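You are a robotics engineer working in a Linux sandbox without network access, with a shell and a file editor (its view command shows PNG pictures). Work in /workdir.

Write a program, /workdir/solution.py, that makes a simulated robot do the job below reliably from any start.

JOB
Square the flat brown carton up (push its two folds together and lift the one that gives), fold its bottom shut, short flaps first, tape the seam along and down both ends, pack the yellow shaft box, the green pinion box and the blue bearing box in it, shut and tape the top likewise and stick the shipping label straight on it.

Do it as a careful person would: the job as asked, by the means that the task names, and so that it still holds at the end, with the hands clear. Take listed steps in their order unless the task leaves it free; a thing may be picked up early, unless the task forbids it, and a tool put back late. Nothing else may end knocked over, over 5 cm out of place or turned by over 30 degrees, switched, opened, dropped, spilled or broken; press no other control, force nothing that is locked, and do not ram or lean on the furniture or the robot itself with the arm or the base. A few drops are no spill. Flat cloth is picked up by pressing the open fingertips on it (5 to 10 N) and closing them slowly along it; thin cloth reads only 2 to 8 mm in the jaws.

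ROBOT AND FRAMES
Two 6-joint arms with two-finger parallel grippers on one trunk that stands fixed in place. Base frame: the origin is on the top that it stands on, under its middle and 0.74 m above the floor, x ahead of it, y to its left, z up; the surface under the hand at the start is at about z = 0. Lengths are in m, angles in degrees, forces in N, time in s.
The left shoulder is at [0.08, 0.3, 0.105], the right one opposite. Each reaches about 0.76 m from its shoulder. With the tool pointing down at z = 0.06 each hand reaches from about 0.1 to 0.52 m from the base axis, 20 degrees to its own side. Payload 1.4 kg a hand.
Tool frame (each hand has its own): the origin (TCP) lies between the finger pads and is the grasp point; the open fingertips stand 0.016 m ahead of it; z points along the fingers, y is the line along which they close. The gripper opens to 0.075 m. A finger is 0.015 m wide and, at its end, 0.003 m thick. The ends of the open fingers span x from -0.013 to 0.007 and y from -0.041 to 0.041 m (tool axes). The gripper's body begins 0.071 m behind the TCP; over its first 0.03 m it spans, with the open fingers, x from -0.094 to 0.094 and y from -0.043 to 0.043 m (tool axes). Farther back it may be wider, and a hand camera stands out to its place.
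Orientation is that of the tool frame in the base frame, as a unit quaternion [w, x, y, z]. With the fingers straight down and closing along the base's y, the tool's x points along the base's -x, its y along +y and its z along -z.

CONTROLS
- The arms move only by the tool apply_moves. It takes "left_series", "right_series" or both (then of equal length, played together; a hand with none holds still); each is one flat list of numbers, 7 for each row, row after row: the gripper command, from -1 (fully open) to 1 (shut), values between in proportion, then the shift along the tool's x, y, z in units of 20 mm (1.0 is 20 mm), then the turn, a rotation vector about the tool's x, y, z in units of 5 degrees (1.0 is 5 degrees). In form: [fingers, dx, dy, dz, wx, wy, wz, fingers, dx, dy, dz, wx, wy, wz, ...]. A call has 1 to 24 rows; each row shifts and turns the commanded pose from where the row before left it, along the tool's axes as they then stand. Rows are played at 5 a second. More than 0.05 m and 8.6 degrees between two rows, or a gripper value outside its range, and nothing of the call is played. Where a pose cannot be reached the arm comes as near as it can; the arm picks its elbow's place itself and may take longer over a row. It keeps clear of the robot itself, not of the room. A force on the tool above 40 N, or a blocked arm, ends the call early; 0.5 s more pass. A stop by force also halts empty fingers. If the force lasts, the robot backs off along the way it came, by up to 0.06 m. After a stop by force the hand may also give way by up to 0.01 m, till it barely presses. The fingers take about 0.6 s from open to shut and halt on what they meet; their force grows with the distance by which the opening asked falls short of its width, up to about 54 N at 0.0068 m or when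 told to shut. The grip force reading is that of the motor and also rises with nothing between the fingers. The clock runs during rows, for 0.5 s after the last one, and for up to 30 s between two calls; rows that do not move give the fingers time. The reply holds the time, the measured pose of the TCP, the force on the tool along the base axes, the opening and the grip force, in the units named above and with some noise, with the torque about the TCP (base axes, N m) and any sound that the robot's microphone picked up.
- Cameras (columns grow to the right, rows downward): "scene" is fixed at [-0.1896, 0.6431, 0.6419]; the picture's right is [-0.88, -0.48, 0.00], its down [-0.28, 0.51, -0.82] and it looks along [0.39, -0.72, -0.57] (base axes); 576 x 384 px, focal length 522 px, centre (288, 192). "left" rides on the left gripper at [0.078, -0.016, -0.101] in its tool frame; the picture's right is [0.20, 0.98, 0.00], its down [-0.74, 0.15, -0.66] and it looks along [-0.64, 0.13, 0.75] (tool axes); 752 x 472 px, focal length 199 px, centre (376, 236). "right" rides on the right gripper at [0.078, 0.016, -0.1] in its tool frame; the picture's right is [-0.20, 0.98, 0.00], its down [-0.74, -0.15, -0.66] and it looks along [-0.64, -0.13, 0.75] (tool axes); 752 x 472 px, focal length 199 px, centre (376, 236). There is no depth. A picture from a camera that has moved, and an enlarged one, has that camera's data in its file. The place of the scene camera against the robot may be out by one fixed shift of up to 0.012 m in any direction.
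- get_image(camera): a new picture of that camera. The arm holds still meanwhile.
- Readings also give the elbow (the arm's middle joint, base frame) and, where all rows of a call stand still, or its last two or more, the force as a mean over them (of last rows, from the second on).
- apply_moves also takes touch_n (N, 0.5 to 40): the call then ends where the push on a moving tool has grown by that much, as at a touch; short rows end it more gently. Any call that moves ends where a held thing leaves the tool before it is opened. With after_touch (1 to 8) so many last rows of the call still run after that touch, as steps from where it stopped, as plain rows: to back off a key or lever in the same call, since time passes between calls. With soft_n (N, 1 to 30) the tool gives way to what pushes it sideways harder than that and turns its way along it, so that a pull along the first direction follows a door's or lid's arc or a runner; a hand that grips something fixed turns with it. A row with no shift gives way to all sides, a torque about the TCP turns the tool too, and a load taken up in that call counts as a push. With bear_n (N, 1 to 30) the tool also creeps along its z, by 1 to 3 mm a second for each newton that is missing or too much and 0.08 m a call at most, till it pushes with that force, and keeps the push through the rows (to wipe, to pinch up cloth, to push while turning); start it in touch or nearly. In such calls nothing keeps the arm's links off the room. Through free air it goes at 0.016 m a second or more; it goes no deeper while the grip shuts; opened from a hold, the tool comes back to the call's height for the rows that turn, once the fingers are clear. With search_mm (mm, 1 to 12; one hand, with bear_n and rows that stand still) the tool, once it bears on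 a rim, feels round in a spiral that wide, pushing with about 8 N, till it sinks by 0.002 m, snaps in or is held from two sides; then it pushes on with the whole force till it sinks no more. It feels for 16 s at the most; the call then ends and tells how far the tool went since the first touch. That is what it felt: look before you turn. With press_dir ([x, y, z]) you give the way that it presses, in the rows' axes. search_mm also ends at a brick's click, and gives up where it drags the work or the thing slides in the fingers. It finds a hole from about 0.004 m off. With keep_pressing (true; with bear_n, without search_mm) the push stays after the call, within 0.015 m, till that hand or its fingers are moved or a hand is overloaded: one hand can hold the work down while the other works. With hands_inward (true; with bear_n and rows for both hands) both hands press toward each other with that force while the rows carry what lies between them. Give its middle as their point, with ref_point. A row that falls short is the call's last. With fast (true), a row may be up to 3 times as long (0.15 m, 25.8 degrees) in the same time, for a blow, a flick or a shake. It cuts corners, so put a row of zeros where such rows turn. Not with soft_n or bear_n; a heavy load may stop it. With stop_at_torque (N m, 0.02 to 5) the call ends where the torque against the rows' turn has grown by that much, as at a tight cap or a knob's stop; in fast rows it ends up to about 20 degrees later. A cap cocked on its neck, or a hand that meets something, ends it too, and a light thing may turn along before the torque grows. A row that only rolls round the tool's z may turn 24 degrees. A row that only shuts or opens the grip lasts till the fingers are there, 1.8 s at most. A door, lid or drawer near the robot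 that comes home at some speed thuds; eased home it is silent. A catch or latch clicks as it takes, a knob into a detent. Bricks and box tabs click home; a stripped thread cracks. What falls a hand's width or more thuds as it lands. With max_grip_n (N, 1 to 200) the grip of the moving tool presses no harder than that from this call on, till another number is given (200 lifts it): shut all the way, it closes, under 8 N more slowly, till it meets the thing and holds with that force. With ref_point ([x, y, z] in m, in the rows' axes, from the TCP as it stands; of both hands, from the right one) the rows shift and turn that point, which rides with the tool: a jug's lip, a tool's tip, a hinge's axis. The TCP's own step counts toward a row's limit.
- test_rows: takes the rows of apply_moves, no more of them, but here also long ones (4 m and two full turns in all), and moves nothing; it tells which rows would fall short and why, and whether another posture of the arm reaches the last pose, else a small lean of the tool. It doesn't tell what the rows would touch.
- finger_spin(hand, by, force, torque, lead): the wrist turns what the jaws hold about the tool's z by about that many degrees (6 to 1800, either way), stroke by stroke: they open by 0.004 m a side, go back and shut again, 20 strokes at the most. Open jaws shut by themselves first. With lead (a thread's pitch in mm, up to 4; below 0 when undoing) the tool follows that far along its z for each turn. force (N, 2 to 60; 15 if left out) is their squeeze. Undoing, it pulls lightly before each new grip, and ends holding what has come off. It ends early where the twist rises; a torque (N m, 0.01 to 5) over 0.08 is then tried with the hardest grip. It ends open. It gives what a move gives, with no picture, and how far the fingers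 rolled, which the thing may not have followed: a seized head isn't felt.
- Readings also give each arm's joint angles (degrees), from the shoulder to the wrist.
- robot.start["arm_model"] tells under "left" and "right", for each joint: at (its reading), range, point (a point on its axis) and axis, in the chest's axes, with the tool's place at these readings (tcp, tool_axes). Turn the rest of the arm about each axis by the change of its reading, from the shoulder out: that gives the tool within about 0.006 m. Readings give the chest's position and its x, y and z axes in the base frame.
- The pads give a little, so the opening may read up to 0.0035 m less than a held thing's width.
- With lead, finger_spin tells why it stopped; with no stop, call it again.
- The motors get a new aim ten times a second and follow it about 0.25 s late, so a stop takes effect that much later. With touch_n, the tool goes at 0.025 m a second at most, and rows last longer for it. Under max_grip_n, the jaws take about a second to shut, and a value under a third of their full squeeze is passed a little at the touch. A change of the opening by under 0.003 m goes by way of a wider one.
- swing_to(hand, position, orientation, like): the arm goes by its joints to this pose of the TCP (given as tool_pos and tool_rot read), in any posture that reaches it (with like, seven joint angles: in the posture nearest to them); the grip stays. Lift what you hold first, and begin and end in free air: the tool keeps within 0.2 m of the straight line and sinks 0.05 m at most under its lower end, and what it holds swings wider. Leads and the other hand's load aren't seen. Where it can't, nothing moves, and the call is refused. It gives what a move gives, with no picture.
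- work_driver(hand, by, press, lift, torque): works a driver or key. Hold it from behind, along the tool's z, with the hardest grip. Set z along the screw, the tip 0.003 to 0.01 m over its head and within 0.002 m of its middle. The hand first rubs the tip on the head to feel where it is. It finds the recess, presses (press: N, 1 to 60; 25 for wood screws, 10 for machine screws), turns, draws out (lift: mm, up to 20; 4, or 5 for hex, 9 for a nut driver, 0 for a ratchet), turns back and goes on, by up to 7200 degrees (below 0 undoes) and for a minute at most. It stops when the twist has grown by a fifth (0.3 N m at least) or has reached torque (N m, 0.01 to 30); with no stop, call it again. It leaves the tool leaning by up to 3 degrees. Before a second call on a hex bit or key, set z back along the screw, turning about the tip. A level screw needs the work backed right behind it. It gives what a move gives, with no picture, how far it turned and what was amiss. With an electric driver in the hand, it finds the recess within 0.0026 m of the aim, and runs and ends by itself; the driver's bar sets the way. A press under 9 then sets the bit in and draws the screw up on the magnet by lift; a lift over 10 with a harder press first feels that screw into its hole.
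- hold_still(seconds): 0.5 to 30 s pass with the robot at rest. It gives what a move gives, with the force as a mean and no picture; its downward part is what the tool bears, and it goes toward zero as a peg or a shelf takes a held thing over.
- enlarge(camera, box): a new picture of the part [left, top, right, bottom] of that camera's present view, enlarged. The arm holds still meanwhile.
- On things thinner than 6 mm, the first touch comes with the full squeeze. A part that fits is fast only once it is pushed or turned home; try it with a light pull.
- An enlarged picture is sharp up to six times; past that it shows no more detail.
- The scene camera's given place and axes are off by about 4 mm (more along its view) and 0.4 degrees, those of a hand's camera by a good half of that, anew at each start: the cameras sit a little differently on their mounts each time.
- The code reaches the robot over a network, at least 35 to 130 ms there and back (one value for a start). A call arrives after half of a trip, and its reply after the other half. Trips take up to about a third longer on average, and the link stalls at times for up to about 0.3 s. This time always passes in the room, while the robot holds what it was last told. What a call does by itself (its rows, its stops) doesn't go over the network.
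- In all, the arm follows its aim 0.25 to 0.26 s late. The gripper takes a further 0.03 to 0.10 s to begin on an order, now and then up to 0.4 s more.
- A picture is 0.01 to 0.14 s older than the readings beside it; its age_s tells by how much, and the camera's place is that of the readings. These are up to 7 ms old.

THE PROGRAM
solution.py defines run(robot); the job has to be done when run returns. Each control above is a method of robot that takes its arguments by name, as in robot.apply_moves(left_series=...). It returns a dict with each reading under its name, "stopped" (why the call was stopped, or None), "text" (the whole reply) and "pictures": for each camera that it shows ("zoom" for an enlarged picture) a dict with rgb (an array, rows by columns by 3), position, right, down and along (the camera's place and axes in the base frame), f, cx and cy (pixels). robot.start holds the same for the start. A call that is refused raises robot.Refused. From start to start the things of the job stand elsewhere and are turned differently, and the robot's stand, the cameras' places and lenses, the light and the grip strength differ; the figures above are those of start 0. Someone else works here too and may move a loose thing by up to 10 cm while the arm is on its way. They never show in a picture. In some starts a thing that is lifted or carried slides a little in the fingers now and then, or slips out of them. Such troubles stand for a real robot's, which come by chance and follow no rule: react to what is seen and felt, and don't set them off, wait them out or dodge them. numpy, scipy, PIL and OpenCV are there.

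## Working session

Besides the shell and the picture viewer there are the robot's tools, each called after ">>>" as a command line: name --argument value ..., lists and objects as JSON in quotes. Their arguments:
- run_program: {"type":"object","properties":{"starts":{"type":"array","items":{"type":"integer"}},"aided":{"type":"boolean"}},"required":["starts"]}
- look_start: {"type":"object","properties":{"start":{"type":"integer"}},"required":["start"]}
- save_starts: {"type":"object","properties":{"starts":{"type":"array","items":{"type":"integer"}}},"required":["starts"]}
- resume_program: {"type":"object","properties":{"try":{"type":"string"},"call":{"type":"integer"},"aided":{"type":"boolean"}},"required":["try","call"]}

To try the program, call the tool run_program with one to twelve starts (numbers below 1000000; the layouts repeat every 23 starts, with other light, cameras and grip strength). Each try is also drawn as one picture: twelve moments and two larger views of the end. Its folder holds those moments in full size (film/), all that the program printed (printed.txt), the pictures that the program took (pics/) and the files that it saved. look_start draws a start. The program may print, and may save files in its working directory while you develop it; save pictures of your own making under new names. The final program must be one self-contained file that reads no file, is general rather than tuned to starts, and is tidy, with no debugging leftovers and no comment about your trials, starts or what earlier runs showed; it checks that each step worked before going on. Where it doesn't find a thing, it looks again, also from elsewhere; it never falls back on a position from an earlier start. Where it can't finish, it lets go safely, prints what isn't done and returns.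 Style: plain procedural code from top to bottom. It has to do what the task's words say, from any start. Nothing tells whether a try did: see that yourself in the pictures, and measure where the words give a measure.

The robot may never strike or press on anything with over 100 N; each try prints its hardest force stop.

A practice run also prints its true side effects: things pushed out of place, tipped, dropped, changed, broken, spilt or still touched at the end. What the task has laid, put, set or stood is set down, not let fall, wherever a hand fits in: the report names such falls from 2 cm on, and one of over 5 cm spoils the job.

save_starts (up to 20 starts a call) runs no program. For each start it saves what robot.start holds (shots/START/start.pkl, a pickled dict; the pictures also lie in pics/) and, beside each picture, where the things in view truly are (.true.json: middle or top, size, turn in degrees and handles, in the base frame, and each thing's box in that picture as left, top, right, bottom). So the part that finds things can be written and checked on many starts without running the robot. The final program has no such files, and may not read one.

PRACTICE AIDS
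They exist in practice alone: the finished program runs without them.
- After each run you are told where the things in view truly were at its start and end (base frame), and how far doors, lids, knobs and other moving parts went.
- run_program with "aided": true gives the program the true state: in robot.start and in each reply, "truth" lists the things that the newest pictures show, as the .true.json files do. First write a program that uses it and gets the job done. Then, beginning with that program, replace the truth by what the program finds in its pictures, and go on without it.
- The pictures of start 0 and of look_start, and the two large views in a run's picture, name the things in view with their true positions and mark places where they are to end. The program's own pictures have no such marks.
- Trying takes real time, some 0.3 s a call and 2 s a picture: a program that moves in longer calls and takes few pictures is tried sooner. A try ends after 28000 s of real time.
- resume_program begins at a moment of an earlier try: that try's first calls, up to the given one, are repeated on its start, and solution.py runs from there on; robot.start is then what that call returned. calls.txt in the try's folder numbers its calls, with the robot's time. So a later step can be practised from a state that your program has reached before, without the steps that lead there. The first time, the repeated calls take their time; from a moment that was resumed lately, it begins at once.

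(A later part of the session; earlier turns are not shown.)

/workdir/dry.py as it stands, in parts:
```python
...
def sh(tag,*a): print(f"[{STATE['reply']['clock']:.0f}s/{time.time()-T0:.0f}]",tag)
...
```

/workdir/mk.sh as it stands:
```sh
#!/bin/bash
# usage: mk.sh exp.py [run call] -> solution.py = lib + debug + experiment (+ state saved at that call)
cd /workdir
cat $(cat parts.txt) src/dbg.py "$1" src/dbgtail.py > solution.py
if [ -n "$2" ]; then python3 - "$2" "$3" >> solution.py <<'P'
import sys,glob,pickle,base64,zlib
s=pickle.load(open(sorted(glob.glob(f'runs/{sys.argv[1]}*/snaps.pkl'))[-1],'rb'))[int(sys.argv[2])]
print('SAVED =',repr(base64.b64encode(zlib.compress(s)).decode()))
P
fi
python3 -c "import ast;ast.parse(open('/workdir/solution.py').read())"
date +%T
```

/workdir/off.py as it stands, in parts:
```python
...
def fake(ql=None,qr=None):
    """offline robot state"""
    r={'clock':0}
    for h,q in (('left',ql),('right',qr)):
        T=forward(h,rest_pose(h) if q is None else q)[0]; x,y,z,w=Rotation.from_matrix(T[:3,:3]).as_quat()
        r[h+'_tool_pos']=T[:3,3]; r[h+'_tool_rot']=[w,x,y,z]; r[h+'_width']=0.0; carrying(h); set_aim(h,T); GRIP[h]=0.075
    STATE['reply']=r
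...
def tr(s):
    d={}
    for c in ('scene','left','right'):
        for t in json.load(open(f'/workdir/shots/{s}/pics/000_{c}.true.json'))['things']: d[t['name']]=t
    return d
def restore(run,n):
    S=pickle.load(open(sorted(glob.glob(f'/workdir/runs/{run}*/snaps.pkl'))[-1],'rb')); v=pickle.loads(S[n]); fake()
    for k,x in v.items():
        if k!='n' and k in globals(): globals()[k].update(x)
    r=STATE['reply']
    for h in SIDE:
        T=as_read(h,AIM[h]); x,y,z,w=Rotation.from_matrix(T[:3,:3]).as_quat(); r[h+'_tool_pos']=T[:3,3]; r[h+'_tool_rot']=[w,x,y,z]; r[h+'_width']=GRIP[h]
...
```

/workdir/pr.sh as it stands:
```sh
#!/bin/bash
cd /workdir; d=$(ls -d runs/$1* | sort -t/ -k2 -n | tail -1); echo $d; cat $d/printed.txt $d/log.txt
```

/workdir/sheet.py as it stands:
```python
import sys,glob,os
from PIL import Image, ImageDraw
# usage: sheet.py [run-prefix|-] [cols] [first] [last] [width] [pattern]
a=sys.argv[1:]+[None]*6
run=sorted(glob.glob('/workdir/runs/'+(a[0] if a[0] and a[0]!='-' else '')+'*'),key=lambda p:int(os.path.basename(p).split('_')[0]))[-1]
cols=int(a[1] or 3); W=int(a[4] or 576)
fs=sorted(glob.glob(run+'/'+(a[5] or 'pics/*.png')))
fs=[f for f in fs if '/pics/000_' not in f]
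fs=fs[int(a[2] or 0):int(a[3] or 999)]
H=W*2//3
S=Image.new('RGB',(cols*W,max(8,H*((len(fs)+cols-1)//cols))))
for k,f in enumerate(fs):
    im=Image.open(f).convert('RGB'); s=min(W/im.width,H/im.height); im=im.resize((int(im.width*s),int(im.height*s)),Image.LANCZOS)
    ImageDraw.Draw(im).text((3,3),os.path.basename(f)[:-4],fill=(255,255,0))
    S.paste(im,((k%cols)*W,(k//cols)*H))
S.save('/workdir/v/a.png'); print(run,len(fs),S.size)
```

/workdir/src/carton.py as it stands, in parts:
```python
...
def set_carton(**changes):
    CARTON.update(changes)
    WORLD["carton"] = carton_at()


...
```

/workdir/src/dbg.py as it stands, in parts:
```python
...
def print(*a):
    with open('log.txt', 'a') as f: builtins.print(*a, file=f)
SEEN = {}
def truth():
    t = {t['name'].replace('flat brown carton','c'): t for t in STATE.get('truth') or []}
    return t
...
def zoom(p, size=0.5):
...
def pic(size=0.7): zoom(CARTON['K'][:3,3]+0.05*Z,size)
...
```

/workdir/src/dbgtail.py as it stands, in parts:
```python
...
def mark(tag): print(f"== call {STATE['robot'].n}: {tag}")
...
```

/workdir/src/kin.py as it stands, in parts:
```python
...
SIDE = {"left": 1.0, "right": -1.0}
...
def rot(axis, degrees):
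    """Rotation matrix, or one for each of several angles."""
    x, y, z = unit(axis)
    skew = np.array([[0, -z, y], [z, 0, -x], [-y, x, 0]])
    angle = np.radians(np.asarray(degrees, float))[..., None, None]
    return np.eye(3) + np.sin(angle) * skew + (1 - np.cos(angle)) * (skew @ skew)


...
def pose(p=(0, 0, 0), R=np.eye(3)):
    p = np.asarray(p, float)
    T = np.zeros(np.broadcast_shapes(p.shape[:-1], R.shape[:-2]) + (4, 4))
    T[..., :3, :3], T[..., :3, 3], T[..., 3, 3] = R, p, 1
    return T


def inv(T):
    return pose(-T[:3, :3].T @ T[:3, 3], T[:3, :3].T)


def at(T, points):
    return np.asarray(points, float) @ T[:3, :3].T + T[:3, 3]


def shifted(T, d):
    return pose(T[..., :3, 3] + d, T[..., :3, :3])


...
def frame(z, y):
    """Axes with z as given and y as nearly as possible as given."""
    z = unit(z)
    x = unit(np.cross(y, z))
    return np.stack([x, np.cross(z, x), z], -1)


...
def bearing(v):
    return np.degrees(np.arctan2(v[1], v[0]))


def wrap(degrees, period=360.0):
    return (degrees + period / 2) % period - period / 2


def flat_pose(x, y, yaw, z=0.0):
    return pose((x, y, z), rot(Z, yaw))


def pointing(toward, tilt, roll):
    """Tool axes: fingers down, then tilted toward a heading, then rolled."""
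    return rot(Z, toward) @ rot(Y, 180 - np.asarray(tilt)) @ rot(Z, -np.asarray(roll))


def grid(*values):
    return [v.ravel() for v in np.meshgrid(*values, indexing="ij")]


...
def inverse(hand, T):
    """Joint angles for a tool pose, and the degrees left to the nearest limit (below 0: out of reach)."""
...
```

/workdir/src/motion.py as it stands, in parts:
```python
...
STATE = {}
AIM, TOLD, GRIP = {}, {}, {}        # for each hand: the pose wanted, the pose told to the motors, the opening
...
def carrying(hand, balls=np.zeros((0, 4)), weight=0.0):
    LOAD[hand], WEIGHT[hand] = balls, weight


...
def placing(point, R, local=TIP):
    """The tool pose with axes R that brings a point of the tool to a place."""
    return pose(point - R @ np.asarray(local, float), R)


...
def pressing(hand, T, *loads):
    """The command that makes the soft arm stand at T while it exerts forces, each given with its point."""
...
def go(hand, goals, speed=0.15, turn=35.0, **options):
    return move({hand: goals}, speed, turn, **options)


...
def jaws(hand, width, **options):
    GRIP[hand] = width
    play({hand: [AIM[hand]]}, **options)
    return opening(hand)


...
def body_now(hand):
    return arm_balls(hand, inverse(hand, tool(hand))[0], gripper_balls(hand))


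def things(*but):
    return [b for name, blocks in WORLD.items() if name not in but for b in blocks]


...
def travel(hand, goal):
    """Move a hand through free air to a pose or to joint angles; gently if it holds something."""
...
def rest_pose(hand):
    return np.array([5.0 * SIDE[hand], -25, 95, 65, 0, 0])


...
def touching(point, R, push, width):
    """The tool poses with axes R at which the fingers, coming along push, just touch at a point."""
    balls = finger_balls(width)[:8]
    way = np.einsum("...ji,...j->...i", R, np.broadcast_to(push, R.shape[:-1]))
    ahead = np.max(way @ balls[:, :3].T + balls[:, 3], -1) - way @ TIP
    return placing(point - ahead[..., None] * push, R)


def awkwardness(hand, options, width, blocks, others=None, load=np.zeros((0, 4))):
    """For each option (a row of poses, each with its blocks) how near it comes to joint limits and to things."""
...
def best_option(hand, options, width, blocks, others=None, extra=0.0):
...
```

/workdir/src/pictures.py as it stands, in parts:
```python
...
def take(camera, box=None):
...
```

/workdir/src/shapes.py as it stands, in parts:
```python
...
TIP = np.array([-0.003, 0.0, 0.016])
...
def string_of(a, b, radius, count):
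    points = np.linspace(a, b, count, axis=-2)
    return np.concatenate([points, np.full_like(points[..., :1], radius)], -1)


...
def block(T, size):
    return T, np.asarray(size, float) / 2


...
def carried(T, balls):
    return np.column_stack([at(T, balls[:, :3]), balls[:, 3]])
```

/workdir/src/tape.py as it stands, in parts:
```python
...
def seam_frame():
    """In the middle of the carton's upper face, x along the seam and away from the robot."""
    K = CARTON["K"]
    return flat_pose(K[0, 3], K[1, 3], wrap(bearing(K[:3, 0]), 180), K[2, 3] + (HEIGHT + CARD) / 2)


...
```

>>> resume_program --try "053_start5" --call 277 --aided true

```text
start 5: the program ran to its end; ended at 632 s after 70 calls; force stops 0; side effects: spares gun is still touched; picture: runs/055_start5/film.png
truly, at the start (base frame, m): flat brown carton middle [0.316, 0.24, 0.002], turned 101.0 degrees; yellow shaft box middle [0.191, 0.015, 0.017], turned -5.0 degrees; flat brown carton inside top [0.359, 0.249, 0.089], turned 101.0 degrees; green pinion box middle [0.181, -0.083, 0.015], turned -57.0 degrees; blue bearing box middle [0.326, -0.017, 0.01], turned 109.0 degrees; shipping label middle [0.085, 0.606, 0.075], turned 89.0 degrees; flat brown carton front bottom flap middle [0.408, 0.258, 0.002], turned to 0.0 degrees (shut 90.0, open 0.0); flat brown carton left bottom flap middle [0.411, 0.223, 0.009], turned to 0.0 degrees (shut 90.0, open 0.0); flat brown carton left wall middle [0.322, 0.206, 0.009], turned to 2.0 degrees (shut 90.0, open 0.0); flat brown carton back bottom flap middle [0.374, 0.425, 0.012], turned to 0.0 degrees (shut 90.0, open 0.0); flat brown carton back wall middle [0.282, 0.407, 0.012], turned to 178.0 degrees (shut 90.0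, open 0.0); flat brown carton front top flap middle [0.224, 0.222, 0.002], turned to 0.0 degrees (shut 90.0, open 0.0); flat brown carton left top flap middle [0.234, 0.188, 0.009], turned to 0.0 degrees (shut 90.0, open 0.0); flat brown carton back top flap middle [0.19, 0.388, 0.012], turned to 0.0 degrees (shut 90.0, open 0.0); red tape gun middle [0.264, 0.67, 0.029], turned -90.0 degrees
truly, at the end (base frame, m): flat brown carton middle [0.281, -0.083, 0.052], turned -153.0 degrees; shipping label middle [0.085, 0.606, 0.075], turned 89.0 degrees; red tape gun middle [0.424, 0.151, 0.255], turned -161.0 degrees; flat brown carton left top flap middle [0.312, 0.029, 0.099], turned to 89.8 degrees (shut 90.0, open 0.0); flat brown carton left wall middle [0.35, 0.049, 0.052], turned to 89.4 degrees (shut 90.0, open 0.0); flat brown carton back top flap middle [0.221, 0.033, 0.103], turned to 89.8 degrees (shut 90.0, open 0.0); flat brown carton front top flap middle [0.261, -0.044, 0.103], turned to 90.1 degrees (shut 90.0, open 0.0); flat brown carton back wall middle [0.202, 0.072, 0.052], turned to 90.6 degrees (shut 90.0, open 0.0); flat brown carton right top flap middle [0.171, -0.04, 0.099], turned to 89.8 degrees (shut 90.0, open 0.0); flat brown carton back bottom flap middle [0.221, 0.033, 0.002], turned to 90.0 degrees (shut 90.0, open 0.0); flat brown carton right wall middle [0.132, -0.06, 0.052], turned to 89.4 degrees (shut 90.0, open 0.0)
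truly, parts that move: flat brown carton front bottom flap turns from 90 (shut) to 0 (open) degrees: 0 at the start, 0 to 0 on the way, 0 at the end; flat brown carton left bottom flap turns from 90 (shut) to 0 (open) degrees: 0 at the start, 0 to 89.9 on the way, 89.7 at the end; flat brown carton left wall turns from 90 (shut) to 0 (open) degrees: 2 at the start, 2 to 89.4 on the way, 89.4 at the end; flat brown carton back bottom flap turns from 90 (shut) to 0 (open) degrees: 0 at the start, 0 to 90 on the way, 90 at the end; flat brown carton back wall turns from 90 (shut) to 0 (open) degrees: 178 at the start, 90.6 to 178 on the way, 90.6 at the end; flat brown carton front top flap turns from 90 (shut) to 0 (open) degrees: 0 at the start, 0 to 90.3 on the way, 90.1 at the end; flat brown carton left top flap turns from 90 (shut) to 0 (open) degrees: 0 at the start, 0 to 124.6 on the way, 89.8 at the end; flat brown carton back top flap turns from 90 (shut) to 0 (open) degrees: 0 at the start, -0.5 to 90.3 on the way, 89.8 at the end
```

```bash
cd /workdir && ./pr.sh | cut -c1-200; python3 sheet.py - 3 0 99 480 'pics/*zoom.png'
```

```text
runs/055_start5
   stop: stopped in row 4 (left hand): the arm was blocked; the commanded pose is now the measured one
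y-55 x-90 F0 z12 -> [-93 -55   9] 1 
y-55 x-90 F2 z12 -> [-91 -53   9] 1 
y-55 x-85 F2.5 z12 -> [-88 -52   9] 1 
y-55 x-80 F3 z12 -> [-83 -52   8] 3 
y-55 x-75 F3.5 z12 -> [-79 -51   8] 3 
y-55 x-70 F4 z12 -> [-73 -50   8] 3 
y-55 x-65 F4.5 z12 -> [-68 -49   7] 3 
y-55 x-60 F5 z12 -> [-64 -49   7] 2 
y-55 x-55 F5.5 z12 -> [-58 -48   7] 5 
y-55 x-50 F6 z12 -> [-54 -48   7] 6 
y-55 x-45 F7 z12 -> [-48 -47   7] 5 
y-55 x-40 F7 z12 -> [-44 -47   7] 5 
y-55 x-40 F1.5 z12 -> [-40 -49   8] 2 
y-55 x-30 F1.5 z12 -> [-30 -49   8] -1 
y-55 x-20 F1.5 z12 -> [-19 -48   8] 1 
y-55 x-10 F1.5 z12 -> [ -9 -47   7] 3 
y-55 x0 F1.5 z12 -> [  3 -47   7] -1 
y-55 x10 F1.5 z12 -> [ 12 -49   7] 2 
y-55 x10 F7 z12 -> [ 11 -47   6] 8 
y-55 x15 F7 z12 -> [ 15 -47   6] 5 
y-55 x20 F7 z12 -> [ 20 -46   6] 6 
y-55 x30 F7 z12 -> [ 29 -45   6] 6 
y-55 x40 F7 z12 -> [ 38 -45   6] 6 
y-55 x35 F7 z12 -> [ 36 -45   6] 9 
y-55 x30 F7 z12 -> [ 36 -46   6] 8 
y-55 x40 F7 z12 -> [ 40 -45   6] 5 
y-55 x50 F7 z12 -> [ 50 -45   6] 6 
y-55 x50 F0 z12 -> [ 54 -48   7] 0 
y-55 x50 F0 z27 -> [ 54 -44   8] -4 
y-55 x50 F0 z42 -> [ 53 -37  10] -5 
y-55 x50 F0 z57 -> [ 54 -38  25] -5 
y-55 x50 F0 z72 -> [ 54 -40  39] -8 
y-55 x50 F0 z87 -> [ 53 -42  55] -6 
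y-55 x50 F0 z102 -> [ 53 -44  69] -6 
y-55 x50 F0 z117 -> [ 52 -45  84] -5 
y-55 x50 F0 z132 -> [ 52 -48  99] -5 
y-55 x50 F0 z147 -> [ 51 -48 113] -6 
   settle left 0.038 7.2
   stop: stopped in row 8 (left hand): the arm was blocked; the commanded pose is now the measured one
   stop: stopped in row 4 (left hand): the arm was blocked; the commanded pose is now the measured one
y55 x-70 F0 z12 -> [-70  56   8] 0 
y55 x-70 F7 z12 -> [-71  61   5] 6 
y55 x-75 F7 z12 -> [-73  60   5] 8 
y55 x-80 F7 z12 -> [-76  58   5] 7 
y55 x-75 F7 z12 -> [-73  59   5] 6 
y55 x-70 F7 z12 -> [-70  61   5] 8 
y55 x-60 F7 z12 -> [-60  61   5] 8 
y55 x-50 F7 z12 -> [-49  63   5] 6 
y55 x-40 F7 z12 -> [-40  62   5] 7 
y55 x-30 F7 z12 -> [-28  62   5] 8 
y55 x30 F7 z12 -> [34 65  4] 7 
y55 x30 F0 z30 -> [36 66  8] -4 
y55 x45 F0 z30 -> [47 70  7] -3 
y55 x60 F0 z30 -> [61 69  7] -4 
y55 x75 F0 z30 -> [76 71  7] -2 
y55 x90 F0 z30 -> [92 71  7] -2 
y55 x105 F0 z30 -> [105  72   7] 0 
y55 x120 F0 z30 -> [126  72   5] -4 
y55 x135 F0 z30 -> [138  73  -3] -4 
y55 x150 F0 z30 -> [153  74  -2] -8 
y55 x165 F0 z30 -> [168  74  -3] -5 
y55 x180 F0 z30 -> [185  74  -1] -5 
y55 x195 F0 z30 -> [199  73   0] -4 
== call 347: end
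/workdir/runs/055_start5 5 (1440, 640)
```

View /workdir/v/a.png

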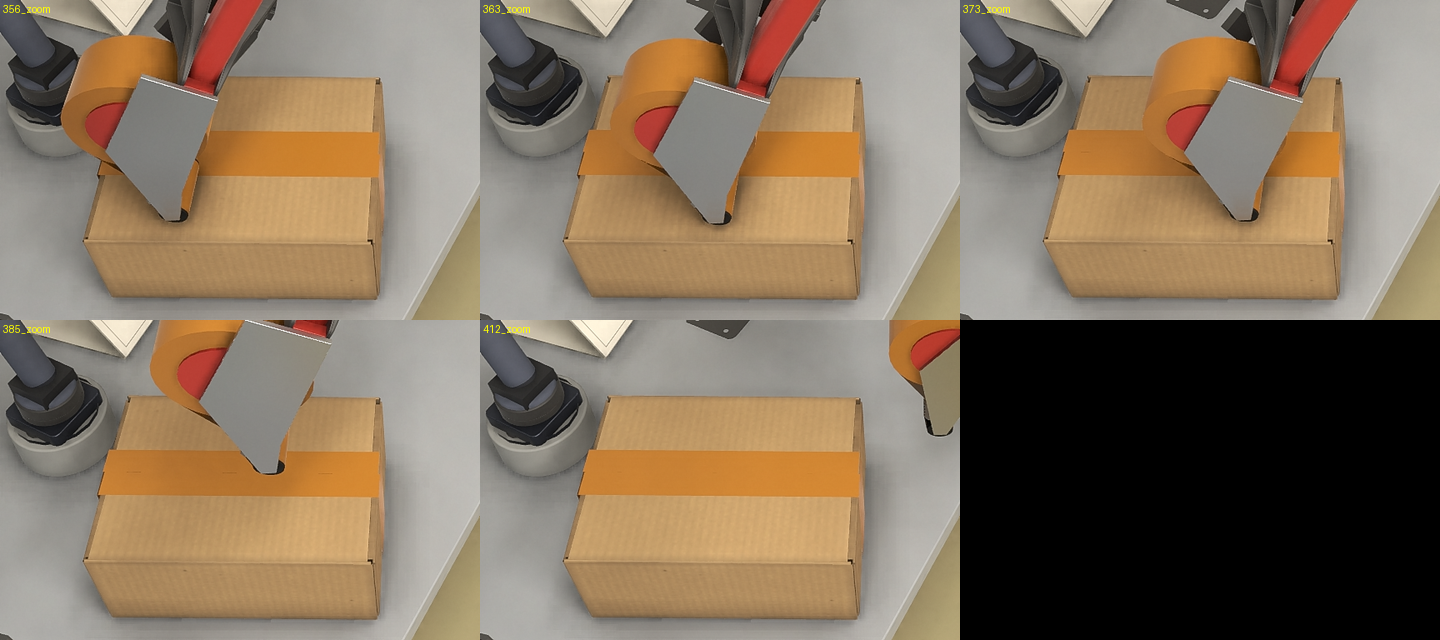

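```bash
cd /workdir && cat runs/038*/log.txt runs/039*/log.txt | grep -v "{'heard" | cut -c1-130; cat exp/e15.py | head -30
```

```text
#135 -0.18 0 78 (0, 0) roller[-176 -1 -1] a78 ax[-0.01 0.01] err[-4 6 -2] F[-0 1 -5] K[0.247 0.014 0.137] yaw30 up-z~0 c89 b[88,48
   settle right 0.009 0.4
[234s/54] hold: l[0.111 -0.095 0.374] e[3 -5 -35] 8d F[1 0 -5] w0.0220 r[0.322 0.059 0.193] e[24 36 65] 16d F[1 1 12] | K[0.248 0.
== call 137: held
#138 -0.16 -0.05 78 (0, 0) roller[-156 -1 -52] a79 ax[-0.01 0.01] err[-5 7 -1] F[-1 -1 -2] K[0.248 0.011 0.136] yaw30 up-z~0 c90 b
== call 138: before wall
#139 -0.136 -0.05 78 (0, 0) roller[-132 -3 -48] a78 ax[-0.01 0.01] err[-4 7 -1] F[-3 -1 -3] K[0.248 0.011 0.136] yaw30 up-z~0 c90 
   TEXT 238 heard: rip
#140 -0.136 -0.05 78 (5, 0) roller[-129 -0 -50] a79 ax[-0.02 0.01] err[-7 7 0] F[-5 1 -1] K[0.249 0.011 0.136] yaw30 up-z~0 c90 b[
   TEXT 240 heard: rip
#141 -0.136 -0.025 78 (5, 1) roller[-124 -3 -24] a80 ax[-0.03 0.01] err[-7 7 1] F[-2 1 -5] K[0.253 0.011 0.137] yaw32 up-z~0 c90 b
#142 -0.136 0 78 (5, 1) roller[-119 -2 3] a80 ax[-0.04 -0 ] err[-7 7 0] F[-2 1 -3] K[0.254 0.011 0.136] yaw32 up-z~0 c89 b[90,90,8
   TEXT 242 heard: rip
#143 -0.132 0.009 78 (5, -2) roller[-92 1 9] a84 ax[-0.08 0.01] err[-6 6 2] F[-1 -1 -1] K[0.253 0.011 0.136] yaw32 up-z~0 c89 b[90
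#144 -0.12 0.012 78 (2, -6) roller[-90 3 8] a83 ax[-0.06 0.02] err[-4 6 3] F[-1 0 3] K[0.253 0.011 0.136] yaw32 up-z~0 c89 b[90,90
   TEXT 246 heard: rip
#145 -0.08 0.012 80 (3, -8) roller[-54 3 7] a84 ax[-0.05 0.03] err[-4 6 4] F[-2 -1 5] K[0.253 0.011 0.136] yaw32 up-z~0 c89 b[90,9
== call 148: end
   TEXT 246 heard: rip
[248s/72] off: r[0.324 0.054 0.219] e[0 -1 -3] 0d F[-1 -1 -2] | K[0.253 0.011 0.136] yaw32 up-z~0 c89 b[90,90,88?,90] t[-0,1,1?,2?
clipped right [ 0.295 -0.059  0.228] [27. 12. 75. 93. 55. 89.] -3.5
[252s/86] hold: r[0.29 -0.046 0.192] e[-3 16 31] 8d F[-1 0 11] | K[0.253 0.011 0.136] yaw32 up-z~0 c89 b[90,90,88?,90] t[-0,1,1?,2
== call 148: held
   TEXT 256 heard: rip, rip
#149 0.0 0.012 70 (0.5, -6) roller[3 3 6] a70 ax[-0.01 0.03] err[-3 5 5] F[-3 1 -1] K[0.253 0.011 0.136] yaw32 up-z~0 c89 b[90,90,
   TEXT 259 heard: rip, rip
#150 0.06 0.012 55 (0.5, -6) roller[62 4 5] a55 ax[-0.01 0.03] err[-1 4 6] F[-2 1 -0] K[0.253 0.011 0.136] yaw32 up-z~0 c89 b[90,9
   TEXT 262 heard: rip, rip
#151 0.11 0.012 40 (0.5, -5) roller[117 0 4] a41 ax[-0.02 0.02] err[0 3 6] F[-2 2 -1] K[0.253 0.011 0.136] yaw32 up-z~0 c89 b[90,9
#154 0.124 0.012 35 (0, -4) roller[135 0 -5] a36 ax[-0.02 0.02] err[0 3 5] F[-1 1 -4] K[0.254 0.011 0.136] yaw32 up-z~0 c89 b[90,9
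#155 0.1325 0.0085 32 (-2, -2) roller[125 6 4] a31 ax[0.03 0.03] err[1 3 4] F[-1 -1 -4] K[0.254 0.011 0.136] yaw32 up-z~0 c89 b[90
#156 0.136 0 30 (-3, -0.5) roller[119 8 7] a27 ax[0.05 0.02] err[1 3 5] F[ 1 -1 -4] K[0.254 0.011 0.136] yaw32 up-z~0 c89 b[90,90,
#157 0.136 -0.025 30 (-4, -0.5) roller[104 10 4] a22 ax[0.06 0.02] err[3 4 6] F[ 2 -1 2] K[0.254 0.011 0.136] yaw32 up-z~0 c89 b[9
   TEXT 269 heard: rip
#158 0.136 -0.06 30 (-4, -0.5) roller[92 11 -0] a16 ax[0.06 0.01] err[2 4 7] F[-0 -1 6] K[0.254 0.011 0.136] yaw32 up-z~0 c89 b[90
== call 159: down
   TEXT 271 heard: rip
#160 0.136 -0.06 45 (-4, 0) roller[79 10 -0] a30 ax[ 0.05 -0.01] err[2 4 8] F[3 1 8] K[0.254 0.011 0.136] yaw32 up-z~0 c89 b[90,90
#161 0.139 -0.06 58 (-4, 0) roller[75 5 1] a46 ax[ 0.08 -0.05] err[1 5 9] F[ 2 1 10] K[0.254 0.01 0.136] yaw32 up-z~0 c89 b[90,90,
   TEXT 274 heard: rip
#162 0.145 -0.06 70 (-4, 0) roller[103 -14 4] a66 ax[ 0.07 -0.13] err[-1 5 8] F[-0 0 10] K[0.254 0.01 0.136] yaw32 up-z~0 c89 b[90
   TEXT 276 heard: rip, snap
#164 0.15 -0.07 80 (-2, 0) roller[140 -20 -19] a81 ax[ 0.04 -0.13] err[-1 6 6] F[-2 1 4] K[0.255 0.009 0.136] yaw32 up-z~0 c89 b[9
#165 0.19 -0.07 80 (0, 0) roller[191 1 -72] a80 ax[-0.01 0.01] err[-2 5 5] F[-1 0 -6] K[0.255 0.009 0.136] yaw32 up-z~0 c89 b[90,9
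== call 166: end
def run(robot):
    S=seam_frame(); GRIP['right']=0.075
    gun(-0.18,0,78)
    H=S@placing(np.array([0.088,0,0.003]),pointing(35,50,0))
    travel('right',shifted(H,0.07*Z))
    go('right',[H,pressing('right',H,(at(H,TIP),-10*Z))],0.05); sh('hold'); see_carton(); mark('held')
    gun(-0.16,-0.05,78); mark('before wall')
    gun(-0.136,-0.05,78); gun(-0.136,-0.05,78,(5,0))
    gun(-0.136,-0.025,78,(5,1)); gun(-0.136,0,78,(5,1)); gun(-0.132,0.009,78,(5,-2)); gun(-0.12,0.012,78,(2,-6)); gun(-0.08,0.012,80,(3,-8)); take('right'); pic(0.5)
```

```bash
cd /workdir && python3 -c "
import cv2,numpy as np
H=cv2.getPerspectiveTransform(np.float32([(90,100),(347,109),(114,232),(414,207)]),np.float32([(-89,-106),(89,-106),(-89,0),(89,0)]))
print(cv2.perspectiveTransform(np.float32([[(216,137),(292,137),(207,115),(278,117),(246,217),(328,212)]]),H).round())"
```

```text
[[[-22. -71.]
  [ 30. -72.]
  [-22. -94.]
  [ 27. -94.]
  [-23.  -3.]
  [ 27.  -2.]]]
```

```bash
cd /workdir
cat > /tmp/l1.py <<'E'
exec(open('/workdir/off.py').read())
fake()
for s in range(23):
    t=tr(s)
    if 'shipping label' not in t: print(s,'no label',[k for k in t if 'carton' not in k]); continue
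    L=pose(t['shipping label']['centre'],rot(Z,t['shipping label']['yaw']+90))  # x toward the feeder
    h='left' if L[1,3]>0 else 'right'
    bl=[block(pose(t[n]['centre'],rot(Z,t[n]['yaw'])),t[n]['size']) for n in ('red tape gun','label feeder') if n in t]
    out=[]
    for a in range(-120,121,15):
        best='-'
        for tilt in range(90,19,-5):
            p=at(L,(-0.036,-0.026*np.clip(a/45,-1,1),0))
            T=placing(p,pointing(bearing(L[:3,0])+a,tilt,np.array([-90,90])))
            c=awkwardness(h,T[:,None],0.02,[bl])
            if c.min()<1.3: best=str(tilt)+'-+'[c.argmin()]+('*' if c.max()<1.3 else ''); break
        out.append(best)
    print(s,h[0],L[:2,3].round(2),round(bearing(L[:3,0])),' '.join(f'{o:>4}' for o in out))
E
python3 /tmp/l1.py
```

```text
0 r [ 0.22 -0.47] -9  60+  75-  80-  40+  50+  55+  60-  70-  60-  70-  65-  55-  40-  30- 25-* 25-* 20-*
1 l [0.04 0.55] 180  75+  60+  60-  70-  60-  65-  80+  65-  50-  35-  25-  25+ 20+*  20+    - 20-* 20-*
2 r [ 0.32 -0.42] -25  30+  35+  50+  65+  80-  80+  85+  70+ 60+*  65-  70-  70-  70-  65-  50-  35-  30-
3 l [0.09 0.6 ] 180  70+ 60+*  70-  85-  70-  70-  70-  55-  35-  25-    -    -    -    -    -    -    -
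4 l [0.   0.66] -167  80+  75+  80-  85- 85-*  80-  80-  55-  25-    -    -    -    -    -    -    -    -
5 l [0.08 0.61] 179  75+  65+  65-  80-  70-  70-  70-  60-  40-  25-    -    -    -    -    -    -    -
6 l [0.04 0.5 ] 180  55+  55+  50-  45-  30-  25-  75+  65-  50-  40-  30- 25-* 25-* 20-* 20+* 20+* 25+*
7 l [0.09 0.6 ] 180  70+ 60+*  70-  85-  70-  70-  70-  55-  35-  25-    -    -    -    -    -    -    -
8 l [0.09 0.55] 180  65+  60-  65-  80-  70-  80+  65-  55-  40-  30- 25+* 20+*  20+    -    - 20-*  25-
9 l [0.09 0.6 ] 180  70+ 60+*  70-  85-  70-  70-  70-  55-  35-  25-    -    -    -    -    -    -    -
10 l [0.09 0.55] 180  65+  60-  65-  80-  70-  80+  65-  55-  40-  30- 25+* 20+*  20+    -    - 20-*  25-
11 l [0.04 0.55] 180  75+  60+  60-  70-  60-  65-  80+  65-  50-  35-  25-  25+ 20+*  20+    - 20-* 20-*
12 r [ 0.31 -0.51] -36  25+  35+  50+  70+  80+  80+  85+  70+  65-  70-  70-  70-  70-  60-  40-  30-  20-
13 l [0.04 0.55] 180  75+  60+  60-  70-  60-  65-  80+  65-  50-  35-  25-  25+ 20+*  20+    - 20-* 20-*
14 l [0.04 0.55] 180  75+  60+  60-  70-  60-  65-  80+  65-  50-  35-  25-  25+ 20+*  20+    - 20-* 20-*
15 l [0.09 0.6 ] 180  70+ 60+*  70-  85-  70-  70-  70-  55-  35-  25-    -    -    -    -    -    -    -
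16 l [0.04 0.55] 180  75+  60+  60-  70-  60-  65-  80+  65-  50-  35-  25-  25+ 20+*  20+    - 20-* 20-*
17 l [0.04 0.55] 180  75+  60+  60-  70-  60-  65-  80+  65-  50-  35-  25-  25+ 20+*  20+    - 20-* 20-*
18 l [0.09 0.6 ] 180  70+ 60+*  70-  85-  70-  70-  70-  55-  35-  25-    -    -    -    -    -    -    -
19 l [0.09 0.5 ] 180  55+  55-  50-  35-  80+  75+  65-  50-  40-  35- 25-*  25- 20-* 20+* 20+* 25+* 25+*
20 l [0.04 0.55] 180  75+  60+  60-  70-  60-  65-  80+  65-  50-  35-  25-  25+ 20+*  20+    - 20-* 20-*
21 l [0.04 0.55] 180  75+  60+  60-  70-  60-  65-  80+  65-  50-  35-  25-  25+ 20+*  20+    - 20-* 20-*
22 l [0.04 0.55] 180  75+  60+  60-  70-  60-  65-  80+  65-  50-  35-  25-  25+ 20+*  20+    - 20-* 20-*
```

```bash
cd /workdir && cat > exp/e28.py <<'E'
def lab(tag):
    t=truth().get('shipping label'); sh(tag,['left'],False); print('     ',{k:v for k,v in (t or {}).items() if k!='name'},STATE['reply'].get('heard',''))
def run(robot):
    h='left'; t=SEEN['shipping label']; Lb=pose(t['centre'],rot(Z,t['yaw']+90))
    z=pointing(-30,66,0)[:,2]; y=np.cross(z,Y)
    Ts=np.array([Lb@placing(np.array([-0.037,-0.003,0]),frame(z,s*y)) for s in (1,-1)])
    T=best_option(h,Ts[:,None],0.03,[things()])[0]; print(inverse(h,T))
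    STATE['label hold']=inv(Lb)@T
    GRIP[h]=0.03; travel(h,shifted(T,-0.035*T[:3,2])); go(h,T,0.04); lab('in'); zoom(Lb[:3,3],0.3); take(h,[250,130,500,287])
    jaws(h,0.0,max_grip_n=200); lab('shut'); zoom(Lb[:3,3],0.3); mark('shut')
    for d in ((0.01,0.01),(0.02,0.02),(0.03,0.04),(0.04,0.08)):
        go(h,shifted(T,-d[0]*Lb[:3,0]+d[1]*Z),0.03); lab(str(d)); zoom(Lb[:3,3]+0.02*Z,0.3)
    take(h,[200,100,550,320]); mark('lifted')
E
./mk.sh exp/e28.py 053 285;  python3 dry.py 5  | tail
```

```text
02:43:50
clipped left [0.168 0.598 0.138] [48. 25. 91. 88. 64. 39.] 0.2
clipped left [0.169 0.598 0.144] [48. 25. 89. 89. 64. 40.] -1.4
clipped left [0.17  0.598 0.149] [47. 25. 88. 91. 63. 40.] -3.1
clipped left [0.172 0.598 0.155] [47. 25. 87. 93. 63. 40.] -4.7
clipped left [0.173 0.597 0.161] [47. 26. 85. 94. 63. 41.] -6.3
[11s/0] (0.04, 0.08)
      {'centre': [0.085, 0.606, 0.075], 'size': [0.076, 0.1, 0.0], 'yaw': 89.0, 'tilt': 0, 'foot_top_z': [0.074, 0.076]} 
== call 300: lifted
== call 300: end
5 clock 11 calls 8 cpu 0
```

>>> resume_program --try "053_start5" --call 285 --aided true

```text
start 5: the program ran to its end; ended at 560 s after 16 calls; force stops 0; side effects: spares label is still touched; picture: runs/056_start5/film.png
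truly, at the start (base frame, m): flat brown carton middle [0.316, 0.24, 0.002], turned 101.0 degrees; yellow shaft box middle [0.191, 0.015, 0.017], turned -5.0 degrees; flat brown carton inside top [0.359, 0.249, 0.089], turned 101.0 degrees; green pinion box middle [0.181, -0.083, 0.015], turned -57.0 degrees; blue bearing box middle [0.326, -0.017, 0.01], turned 109.0 degrees; shipping label middle [0.085, 0.606, 0.075], turned 89.0 degrees; flat brown carton front bottom flap middle [0.408, 0.258, 0.002], turned to 0.0 degrees (shut 90.0, open 0.0); flat brown carton left bottom flap middle [0.411, 0.223, 0.009], turned to 0.0 degrees (shut 90.0, open 0.0); flat brown carton left wall middle [0.322, 0.206, 0.009], turned to 2.0 degrees (shut 90.0, open 0.0); flat brown carton back bottom flap middle [0.374, 0.425, 0.012], turned to 0.0 degrees (shut 90.0, open 0.0); flat brown carton back wall middle [0.282, 0.407, 0.012], turned to 178.0 degrees (shut 90.0, open 0.0); flat brown carton front top flap middle [0.224, 0.222, 0.002], turned to 0.0 degrees (shut 90.0, open 0.0); flat brown carton left top flap middle [0.234, 0.188, 0.009], turned to 0.0 degrees (shut 90.0, open 0.0); flat brown carton back top flap middle [0.19, 0.388, 0.012], turned to 0.0 degrees (shut 90.0, open 0.0); red tape gun middle [0.264, 0.67, 0.029], turned -90.0 degrees
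truly, at the end (base frame, m): flat brown carton middle [0.281, -0.083, 0.052], turned -153.0 degrees; shipping label middle [0.148, 0.628, 0.11], turned 91.0 degrees; red tape gun middle [0.268, 0.674, 0.029], turned -90.0 degrees; label feeder middle [0.052, 0.607, 0.038], turned 89.0 degrees; flat brown carton front top flap middle [0.261, -0.044, 0.103], turned to 90.2 degrees (shut 90.0, open 0.0); flat brown carton right top flap middle [0.171, -0.04, 0.099], turned to 89.9 degrees (shut 90.0, open 0.0); flat brown carton right wall middle [0.132, -0.06, 0.052], turned to 89.4 degrees (shut 90.0, open 0.0); flat brown carton left top flap middle [0.312, 0.029, 0.099], turned to 89.9 degrees (shut 90.0, open 0.0); flat brown carton back top flap middle [0.221, 0.033, 0.103], turned to 90.1 degrees (shut 90.0, open 0.0); flat brown carton left wall middle [0.35, 0.049, 0.052], turned to 89.4 degrees (shut 90.0, open 0.0)
truly, parts that move: flat brown carton front bottom flap turns from 90 (shut) to 0 (open) degrees: 0 at the start, 0 to 0 on the way, 0 at the end; flat brown carton left bottom flap turns from 90 (shut) to 0 (open) degrees: 0 at the start, 0 to 0 on the way, 0 at the end; flat brown carton left wall turns from 90 (shut) to 0 (open) degrees: 2 at the start, 2 to 89.4 on the way, 89.4 at the end; flat brown carton back bottom flap turns from 90 (shut) to 0 (open) degrees: 0 at the start, 0 to 0 on the way, 0 at the end; flat brown carton back wall turns from 90 (shut) to 0 (open) degrees: 178 at the start, 178 to 178 on the way, 178 at the end; flat brown carton front top flap turns from 90 (shut) to 0 (open) degrees: 0 at the start, 0 to 90.2 on the way, 90.2 at the end; flat brown carton left top flap turns from 90 (shut) to 0 (open) degrees: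 0 at the start, 0 to 89.9 on the way, 89.9 at the end; flat brown carton back top flap turns from 90 (shut) to 0 (open) degrees: 0 at the start, 0 to 90.1 on the way, 90.1 at the end
```

```bash
cd /workdir && ./pr.sh | cut -c1-200; python3 sheet.py - 3 1 99 480 'pics/*zoom.png'
```

```text
runs/056_start5
   TEXT 548 2.01 times; it has an f, cx and cy of its own
   option left 0 cost 0.34 margin 17 room 0.015
(array([ 52.2354,  22.3665, 107.6764,  64.7759,  65.1193,  29.4735]), np.float64(22.08069373570433))
[552s/6] in: l[0.127 0.609 0.072] e[5 0 -3] 1d F[3 2 -1]
      {'centre': [0.085, 0.606, 0.075], 'size': [0.076, 0.1, 0.0], 'yaw': 89.0, 'tilt': 0, 'foot_top_z': [0.074, 0.076]} 
[554s/11] shut: l[0.124 0.608 0.087] e[2 0 12] 3d F[3 -1 3]
      {'centre': [0.084, 0.606, 0.082], 'size': [0.076, 0.1, 0.0], 'yaw': 89.0, 'tilt': 1, 'foot_top_z': [0.075, 0.089]} 
== call 292: shut
[555s/15] (0.01, 0.01): l[0.13 0.609 0.089] e[-2 0 4] 1d F[-5 -4 -2]
      {'centre': [0.089, 0.606, 0.083], 'size': [0.076, 0.1, 0.0], 'yaw': 90.0, 'tilt': 1, 'foot_top_z': [0.075, 0.09]} 
[556s/20] (0.02, 0.02): l[0.144 0.61 0.095] e[2 2 0] 1d F[-2 -2 0]
      {'centre': [0.103, 0.607, 0.086], 'size': [0.076, 0.1, 0.0], 'yaw': 90.0, 'tilt': 9, 'foot_top_z': [0.075, 0.096]} 
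[558s/25] (0.03, 0.04): l[0.154 0.61 0.116] e[2 2 1] 1d F[-2 -1 -1]
      {'centre': [0.115, 0.607, 0.096], 'size': [0.076, 0.1, 0.0], 'yaw': 90.0, 'tilt': 25, 'foot_top_z': [0.075, 0.117]} 
clipped left [0.168 0.598 0.138] [48. 25. 91. 88. 64. 39.] 0.2
clipped left [0.169 0.598 0.144] [48. 25. 89. 89. 64. 40.] -1.4
clipped left [0.17  0.598 0.149] [47. 25. 88. 91. 63. 40.] -3.1
clipped left [0.172 0.598 0.155] [47. 25. 87. 93. 63. 40.] -4.7
clipped left [0.173 0.597 0.161] [47. 26. 85. 94. 63. 41.] -6.3
[560s/30] (0.04, 0.08): l[0.18 0.628 0.141] e[5 6 -2] 2d F[-2 0 -1]
      {'centre': [0.148, 0.628, 0.11], 'size': [0.076, 0.1, 0.0], 'yaw': 91.0, 'tilt': 42, 'foot_top_z': [0.075, 0.145]} 
== call 301: lifted
== call 301: end
/workdir/runs/056_start5 8 (1440, 960)
```

View /workdir/v/a.png

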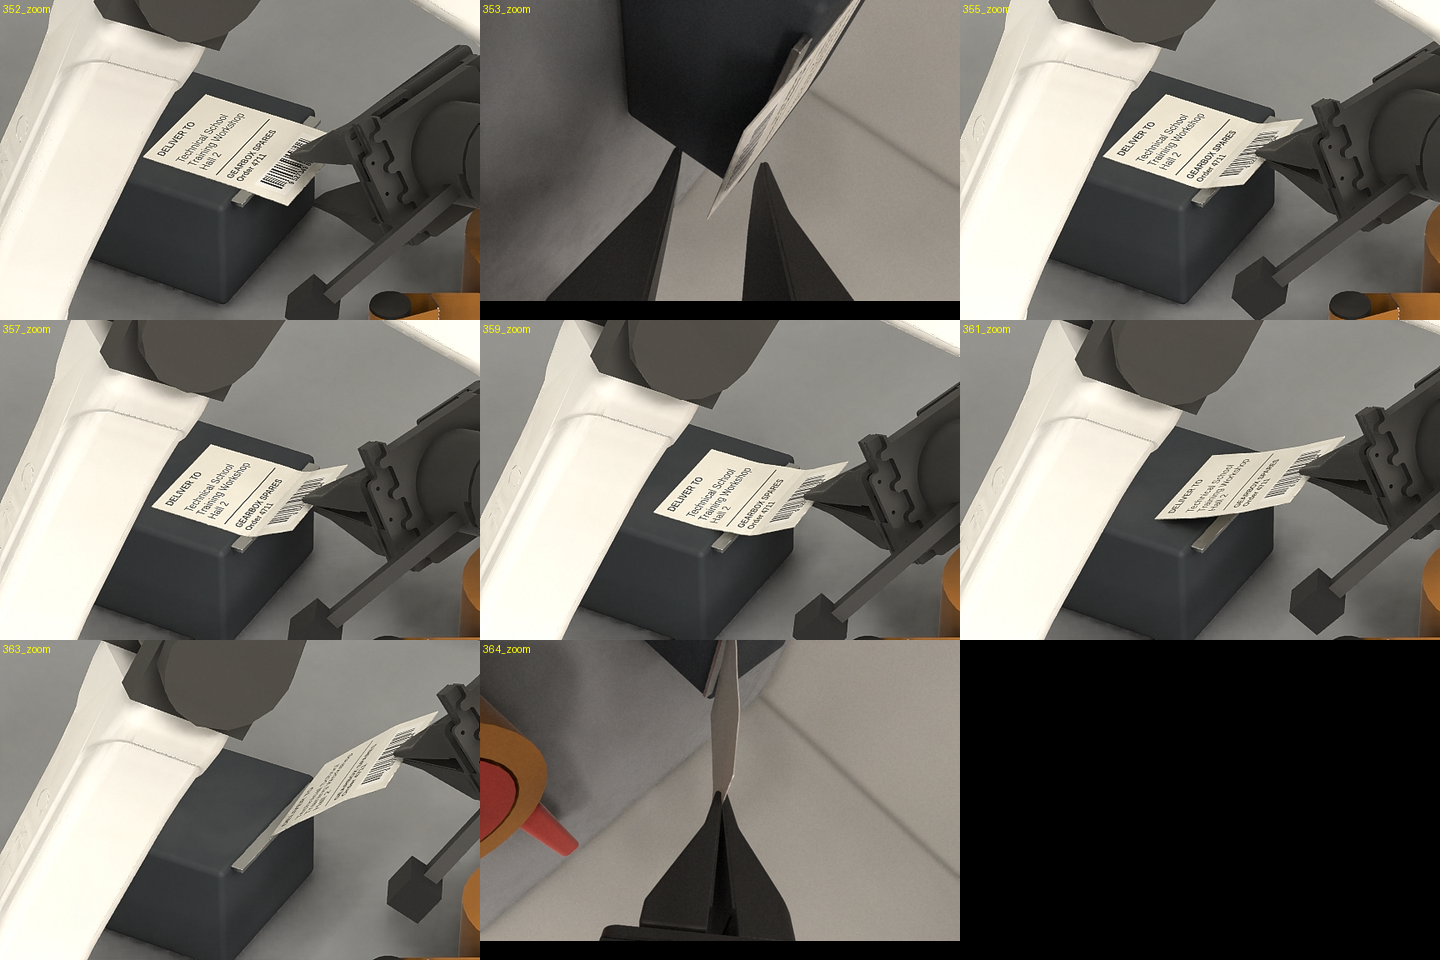

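```bash
cd /workdir && cat > /tmp/l2.py <<'E'
exec(open('/workdir/off.py').read())
restore('053',285)
for a,tilt in ((-30,66),(-30,62),(-15,55),(-45,70)):
  z=pointing(a,tilt,0)[:,2]; y=np.cross(z,Y); b=np.degrees(np.arctan2(-z[2],z[0]))
  for s in (1,-1):
    H=inv(pose(R=rot(Y,b)))@placing(np.zeros(3),frame(z,s*y))
    out=[]
    for yaw in (25,0,-15,-30,-45,-60,-90):
        set_carton(K=pose((0.25,0,0.053),rot(Z,yaw))); S=flat_pose(0.25,0,yaw,0.106)
        for side in (1,-1):
            T=np.array([S@pose((0.05+x,side*0.047,h),rot(Y,b))@H for x,h in ((-0.069,0.07),(-0.085,0.009),(-0.12,0.03))])
            out.append(awkwardness('left',T[None],0.01,[things()]*3)[0])
    print(a,tilt,s,round(b),np.round(out,1))
E
python3 /tmp/l2.py
```

```text
-30 66 1 27 [ 28.6   0.4  28.2  28.1   0.4   0.3   0.5   0.3  28.3   0.4 104.7   0.4 163.8 190. ]
-30 66 -1 27 [138.2 190.  138.9 131.2 101.  109.9  28.4   2.8   2.5   2.5   0.5   2.4 100.4   2.5]
-30 62 1 32 [ 28.5   0.3   0.4   0.6   0.2   0.1   0.3   0.2  11.4   0.2 103.5   0.2 190.  158.7]
-30 62 -1 32 [140.1 161.1 142.1 135.9 104.3 114.3  28.3   1.9   1.4   1.4   0.3   1.3   0.9   1.4]
-15 55 1 36 [107.5 112.    0.5   0.1   0.1   0.4   0.1   0.1   0.1   0.1   4.1   0.1 144.4 123.6]
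-15 55 -1 36 [126.8 140.  190.  160.8 126.8 135.    0.7 110.9  28.1   0.4   0.1   0.4   0.1   0.2]
-45 70 1 27 [ 28.3   0.8   0.5   0.6   0.6   0.7   3.6   0.8  28.4   0.9 146.4   2.2 134.2 149.8]
-45 70 -1 27 [190.  145.8 111.  111.3  28.7   4.3  28.3   3.8   0.3   3.6   0.4   3.6 128.9 106.9]
```

```bash
cd /workdir && cat > exp/e29.py <<'E'
def lab(tag,hands=('left',)):
    t=truth().get('shipping label'); sh(tag,hands,False); S=seam_frame()
    print('     ',t and ((1000*at(inv(S),t['centre'])).round(), round(wrap(t['yaw']-bearing(S[:3,0]),90)), t['tilt'], t['foot_top_z']),STATE['reply'].get('heard',''))
def run(robot):
    h='left'; S=seam_frame(); b=27
    H=inv(pose((-0.037,-0.003,0),rot(Y,b)))@STATE['label hold']
    carrying(h,carried(inv(H),np.vstack([string_of((0,y,0),(0.08,y,-0.015),0.012,4) for y in (-0.028,0.028)])))
    P=lambda x,z,b=b: S@pose((0.05+x,-0.047-0.003,z),rot(Y,b))@H
    travel(h,P(-0.069,0.08)); lab('above'); pic(0.4)
    for x,z in ((-0.069,0.055),(-0.074,0.043),(-0.081,0.028),(-0.085,0.010)):
        go(h,P(x,z),0.03); lab(str(z))
    pic(0.4); mark('laid'); carrying(h)
    toward,tilt=grid(np.arange(70,111,10),np.arange(10,41,5))
    o=S@touching(np.array([0.018,-0.047,0]),pointing(toward,tilt,0),-Z,0.03)
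    high,low=best_option('right',np.stack([shifted(o,0.03*Z),o],1),0.03,[things()]*2,[body_now(h)]*2)
    GRIP['right']=0.03; travel('right',high); go('right',[low,pressing('right',low,(at(low,TIP),-8*Z))],0.05); lab('pressed',SIDE); pic(0.4); mark('pressed')
    jaws(h,0.01); lab('open'); pic(0.4)
    for d in (0.01,0.02,0.04):
        go(h,P(-0.085-d,0.012+0.3*d),0.03); lab(f'back {d}'); pic(0.4)
    go('right',[low,high],0.05); lab('free'); travel('right',rest_pose('right')); pic(0.4); lab('end')
E
./mk.sh exp/e29.py 056 301;  python3 dry.py 5  | grep -v '^   *(' | tail -20
```

```text
02:46:04
[7s/0] above
[8s/0] 0.055
[9s/0] 0.043
[11s/0] 0.028
[12s/0] 0.01
== call 309: laid
   option right 6 cost 0.07 margin 34 room 0.027
[16s/0] pressed
== call 312: pressed
[17s/0] open
[18s/0] back 0.01
[19s/0] back 0.02
[21s/0] back 0.04
[23s/0] free
[25s/0] end
== call 323: end
5 clock 25 calls 15 cpu 0
```

>>> resume_program --try "056_start5" --call 301 --aided true

```text
start 5: the program ran to its end; ended at 587 s after 23 calls; force stops 0; side effects: none; picture: runs/057_start5/film.png
truly, at the start (base frame, m): flat brown carton middle [0.316, 0.24, 0.002], turned 101.0 degrees; yellow shaft box middle [0.191, 0.015, 0.017], turned -5.0 degrees; flat brown carton inside top [0.359, 0.249, 0.089], turned 101.0 degrees; green pinion box middle [0.181, -0.083, 0.015], turned -57.0 degrees; blue bearing box middle [0.326, -0.017, 0.01], turned 109.0 degrees; shipping label middle [0.085, 0.606, 0.075], turned 89.0 degrees; flat brown carton front bottom flap middle [0.408, 0.258, 0.002], turned to 0.0 degrees (shut 90.0, open 0.0); flat brown carton left bottom flap middle [0.411, 0.223, 0.009], turned to 0.0 degrees (shut 90.0, open 0.0); flat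 brown carton left wall middle [0.322, 0.206, 0.009], turned to 2.0 degrees (shut 90.0, open 0.0); flat brown carton back bottom flap middle [0.374, 0.425, 0.012], turned to 0.0 degrees (shut 90.0, open 0.0); flat brown carton back wall middle [0.282, 0.407, 0.012], turned to 178.0 degrees (shut 90.0, open 0.0); flat brown carton front top flap middle [0.224, 0.222, 0.002], turned to 0.0 degrees (shut 90.0, open 0.0); flat brown carton left top flap middle [0.234, 0.188, 0.009], turned to 0.0 degrees (shut 90.0, open 0.0); flat brown carton back top flap middle [0.19, 0.388, 0.012], turned to 0.0 degrees (shut 90.0, open 0.0); red tape gun middle [0.264, 0.67, 0.029], turned -90.0 degrees
truly, at the end (base frame, m): flat brown carton middle [0.28, -0.083, 0.052], turned -153.0 degrees; shipping label middle [0.272, -0.038, 0.105], turned -63.0 degrees; flat brown carton right top flap middle [0.17, -0.041, 0.099], turned to 89.9 degrees (shut 90.0, open 0.0); flat brown carton front top flap middle [0.261, -0.045, 0.103], turned to 90.2 degrees (shut 90.0, open 0.0); flat brown carton right wall middle [0.132, -0.061, 0.052], turned to 89.4 degrees (shut 90.0, open 0.0); flat brown carton back top flap middle [0.221, 0.033, 0.103], turned to 90.1 degrees (shut 90.0, open 0.0); flat brown carton back wall middle [0.201, 0.071, 0.052], turned to 90.6 degrees (shut 90.0, open 0.0); flat brown carton left top flap middle [0.311, 0.029, 0.099], turned to 89.9 degrees (shut 90.0, open 0.0); flat brown carton left wall middle [0.35, 0.049, 0.052], turned to 89.4 degrees (shut 90.0, open 0.0)
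truly, parts that move: flat brown carton front bottom flap turns from 90 (shut) to 0 (open) degrees: 0 at the start, 0 to 90 on the way, 90 at the end; flat brown carton left bottom flap turns from 90 (shut) to 0 (open) degrees: 0 at the start, 0 to 0 on the way, 0 at the end; flat brown carton left wall turns from 90 (shut) to 0 (open) degrees: 2 at the start, 2 to 89.4 on the way, 89.4 at the end; flat brown carton back bottom flap turns from 90 (shut) to 0 (open) degrees: 0 at the start, 0 to 0 on the way, 0 at the end; flat brown carton back wall turns from 90 (shut) to 0 (open) degrees: 178 at the start, 90.6 to 178 on the way, 90.6 at the end; flat brown carton front top flap turns from 90 (shut) to 0 (open) degrees: 0 at the start, 0 to 90.2 on the way, 90.2 at the end; flat brown carton left top flap turns from 90 (shut) to 0 (open) degrees: 0 at the start, 0 to 89.9 on the way, 89.9 at the end; flat brown carton back top flap turns from 90 (shut) to 0 (open) degrees: 0 at the start, 0 to 90.1 on the way, 90.1 at the end
```

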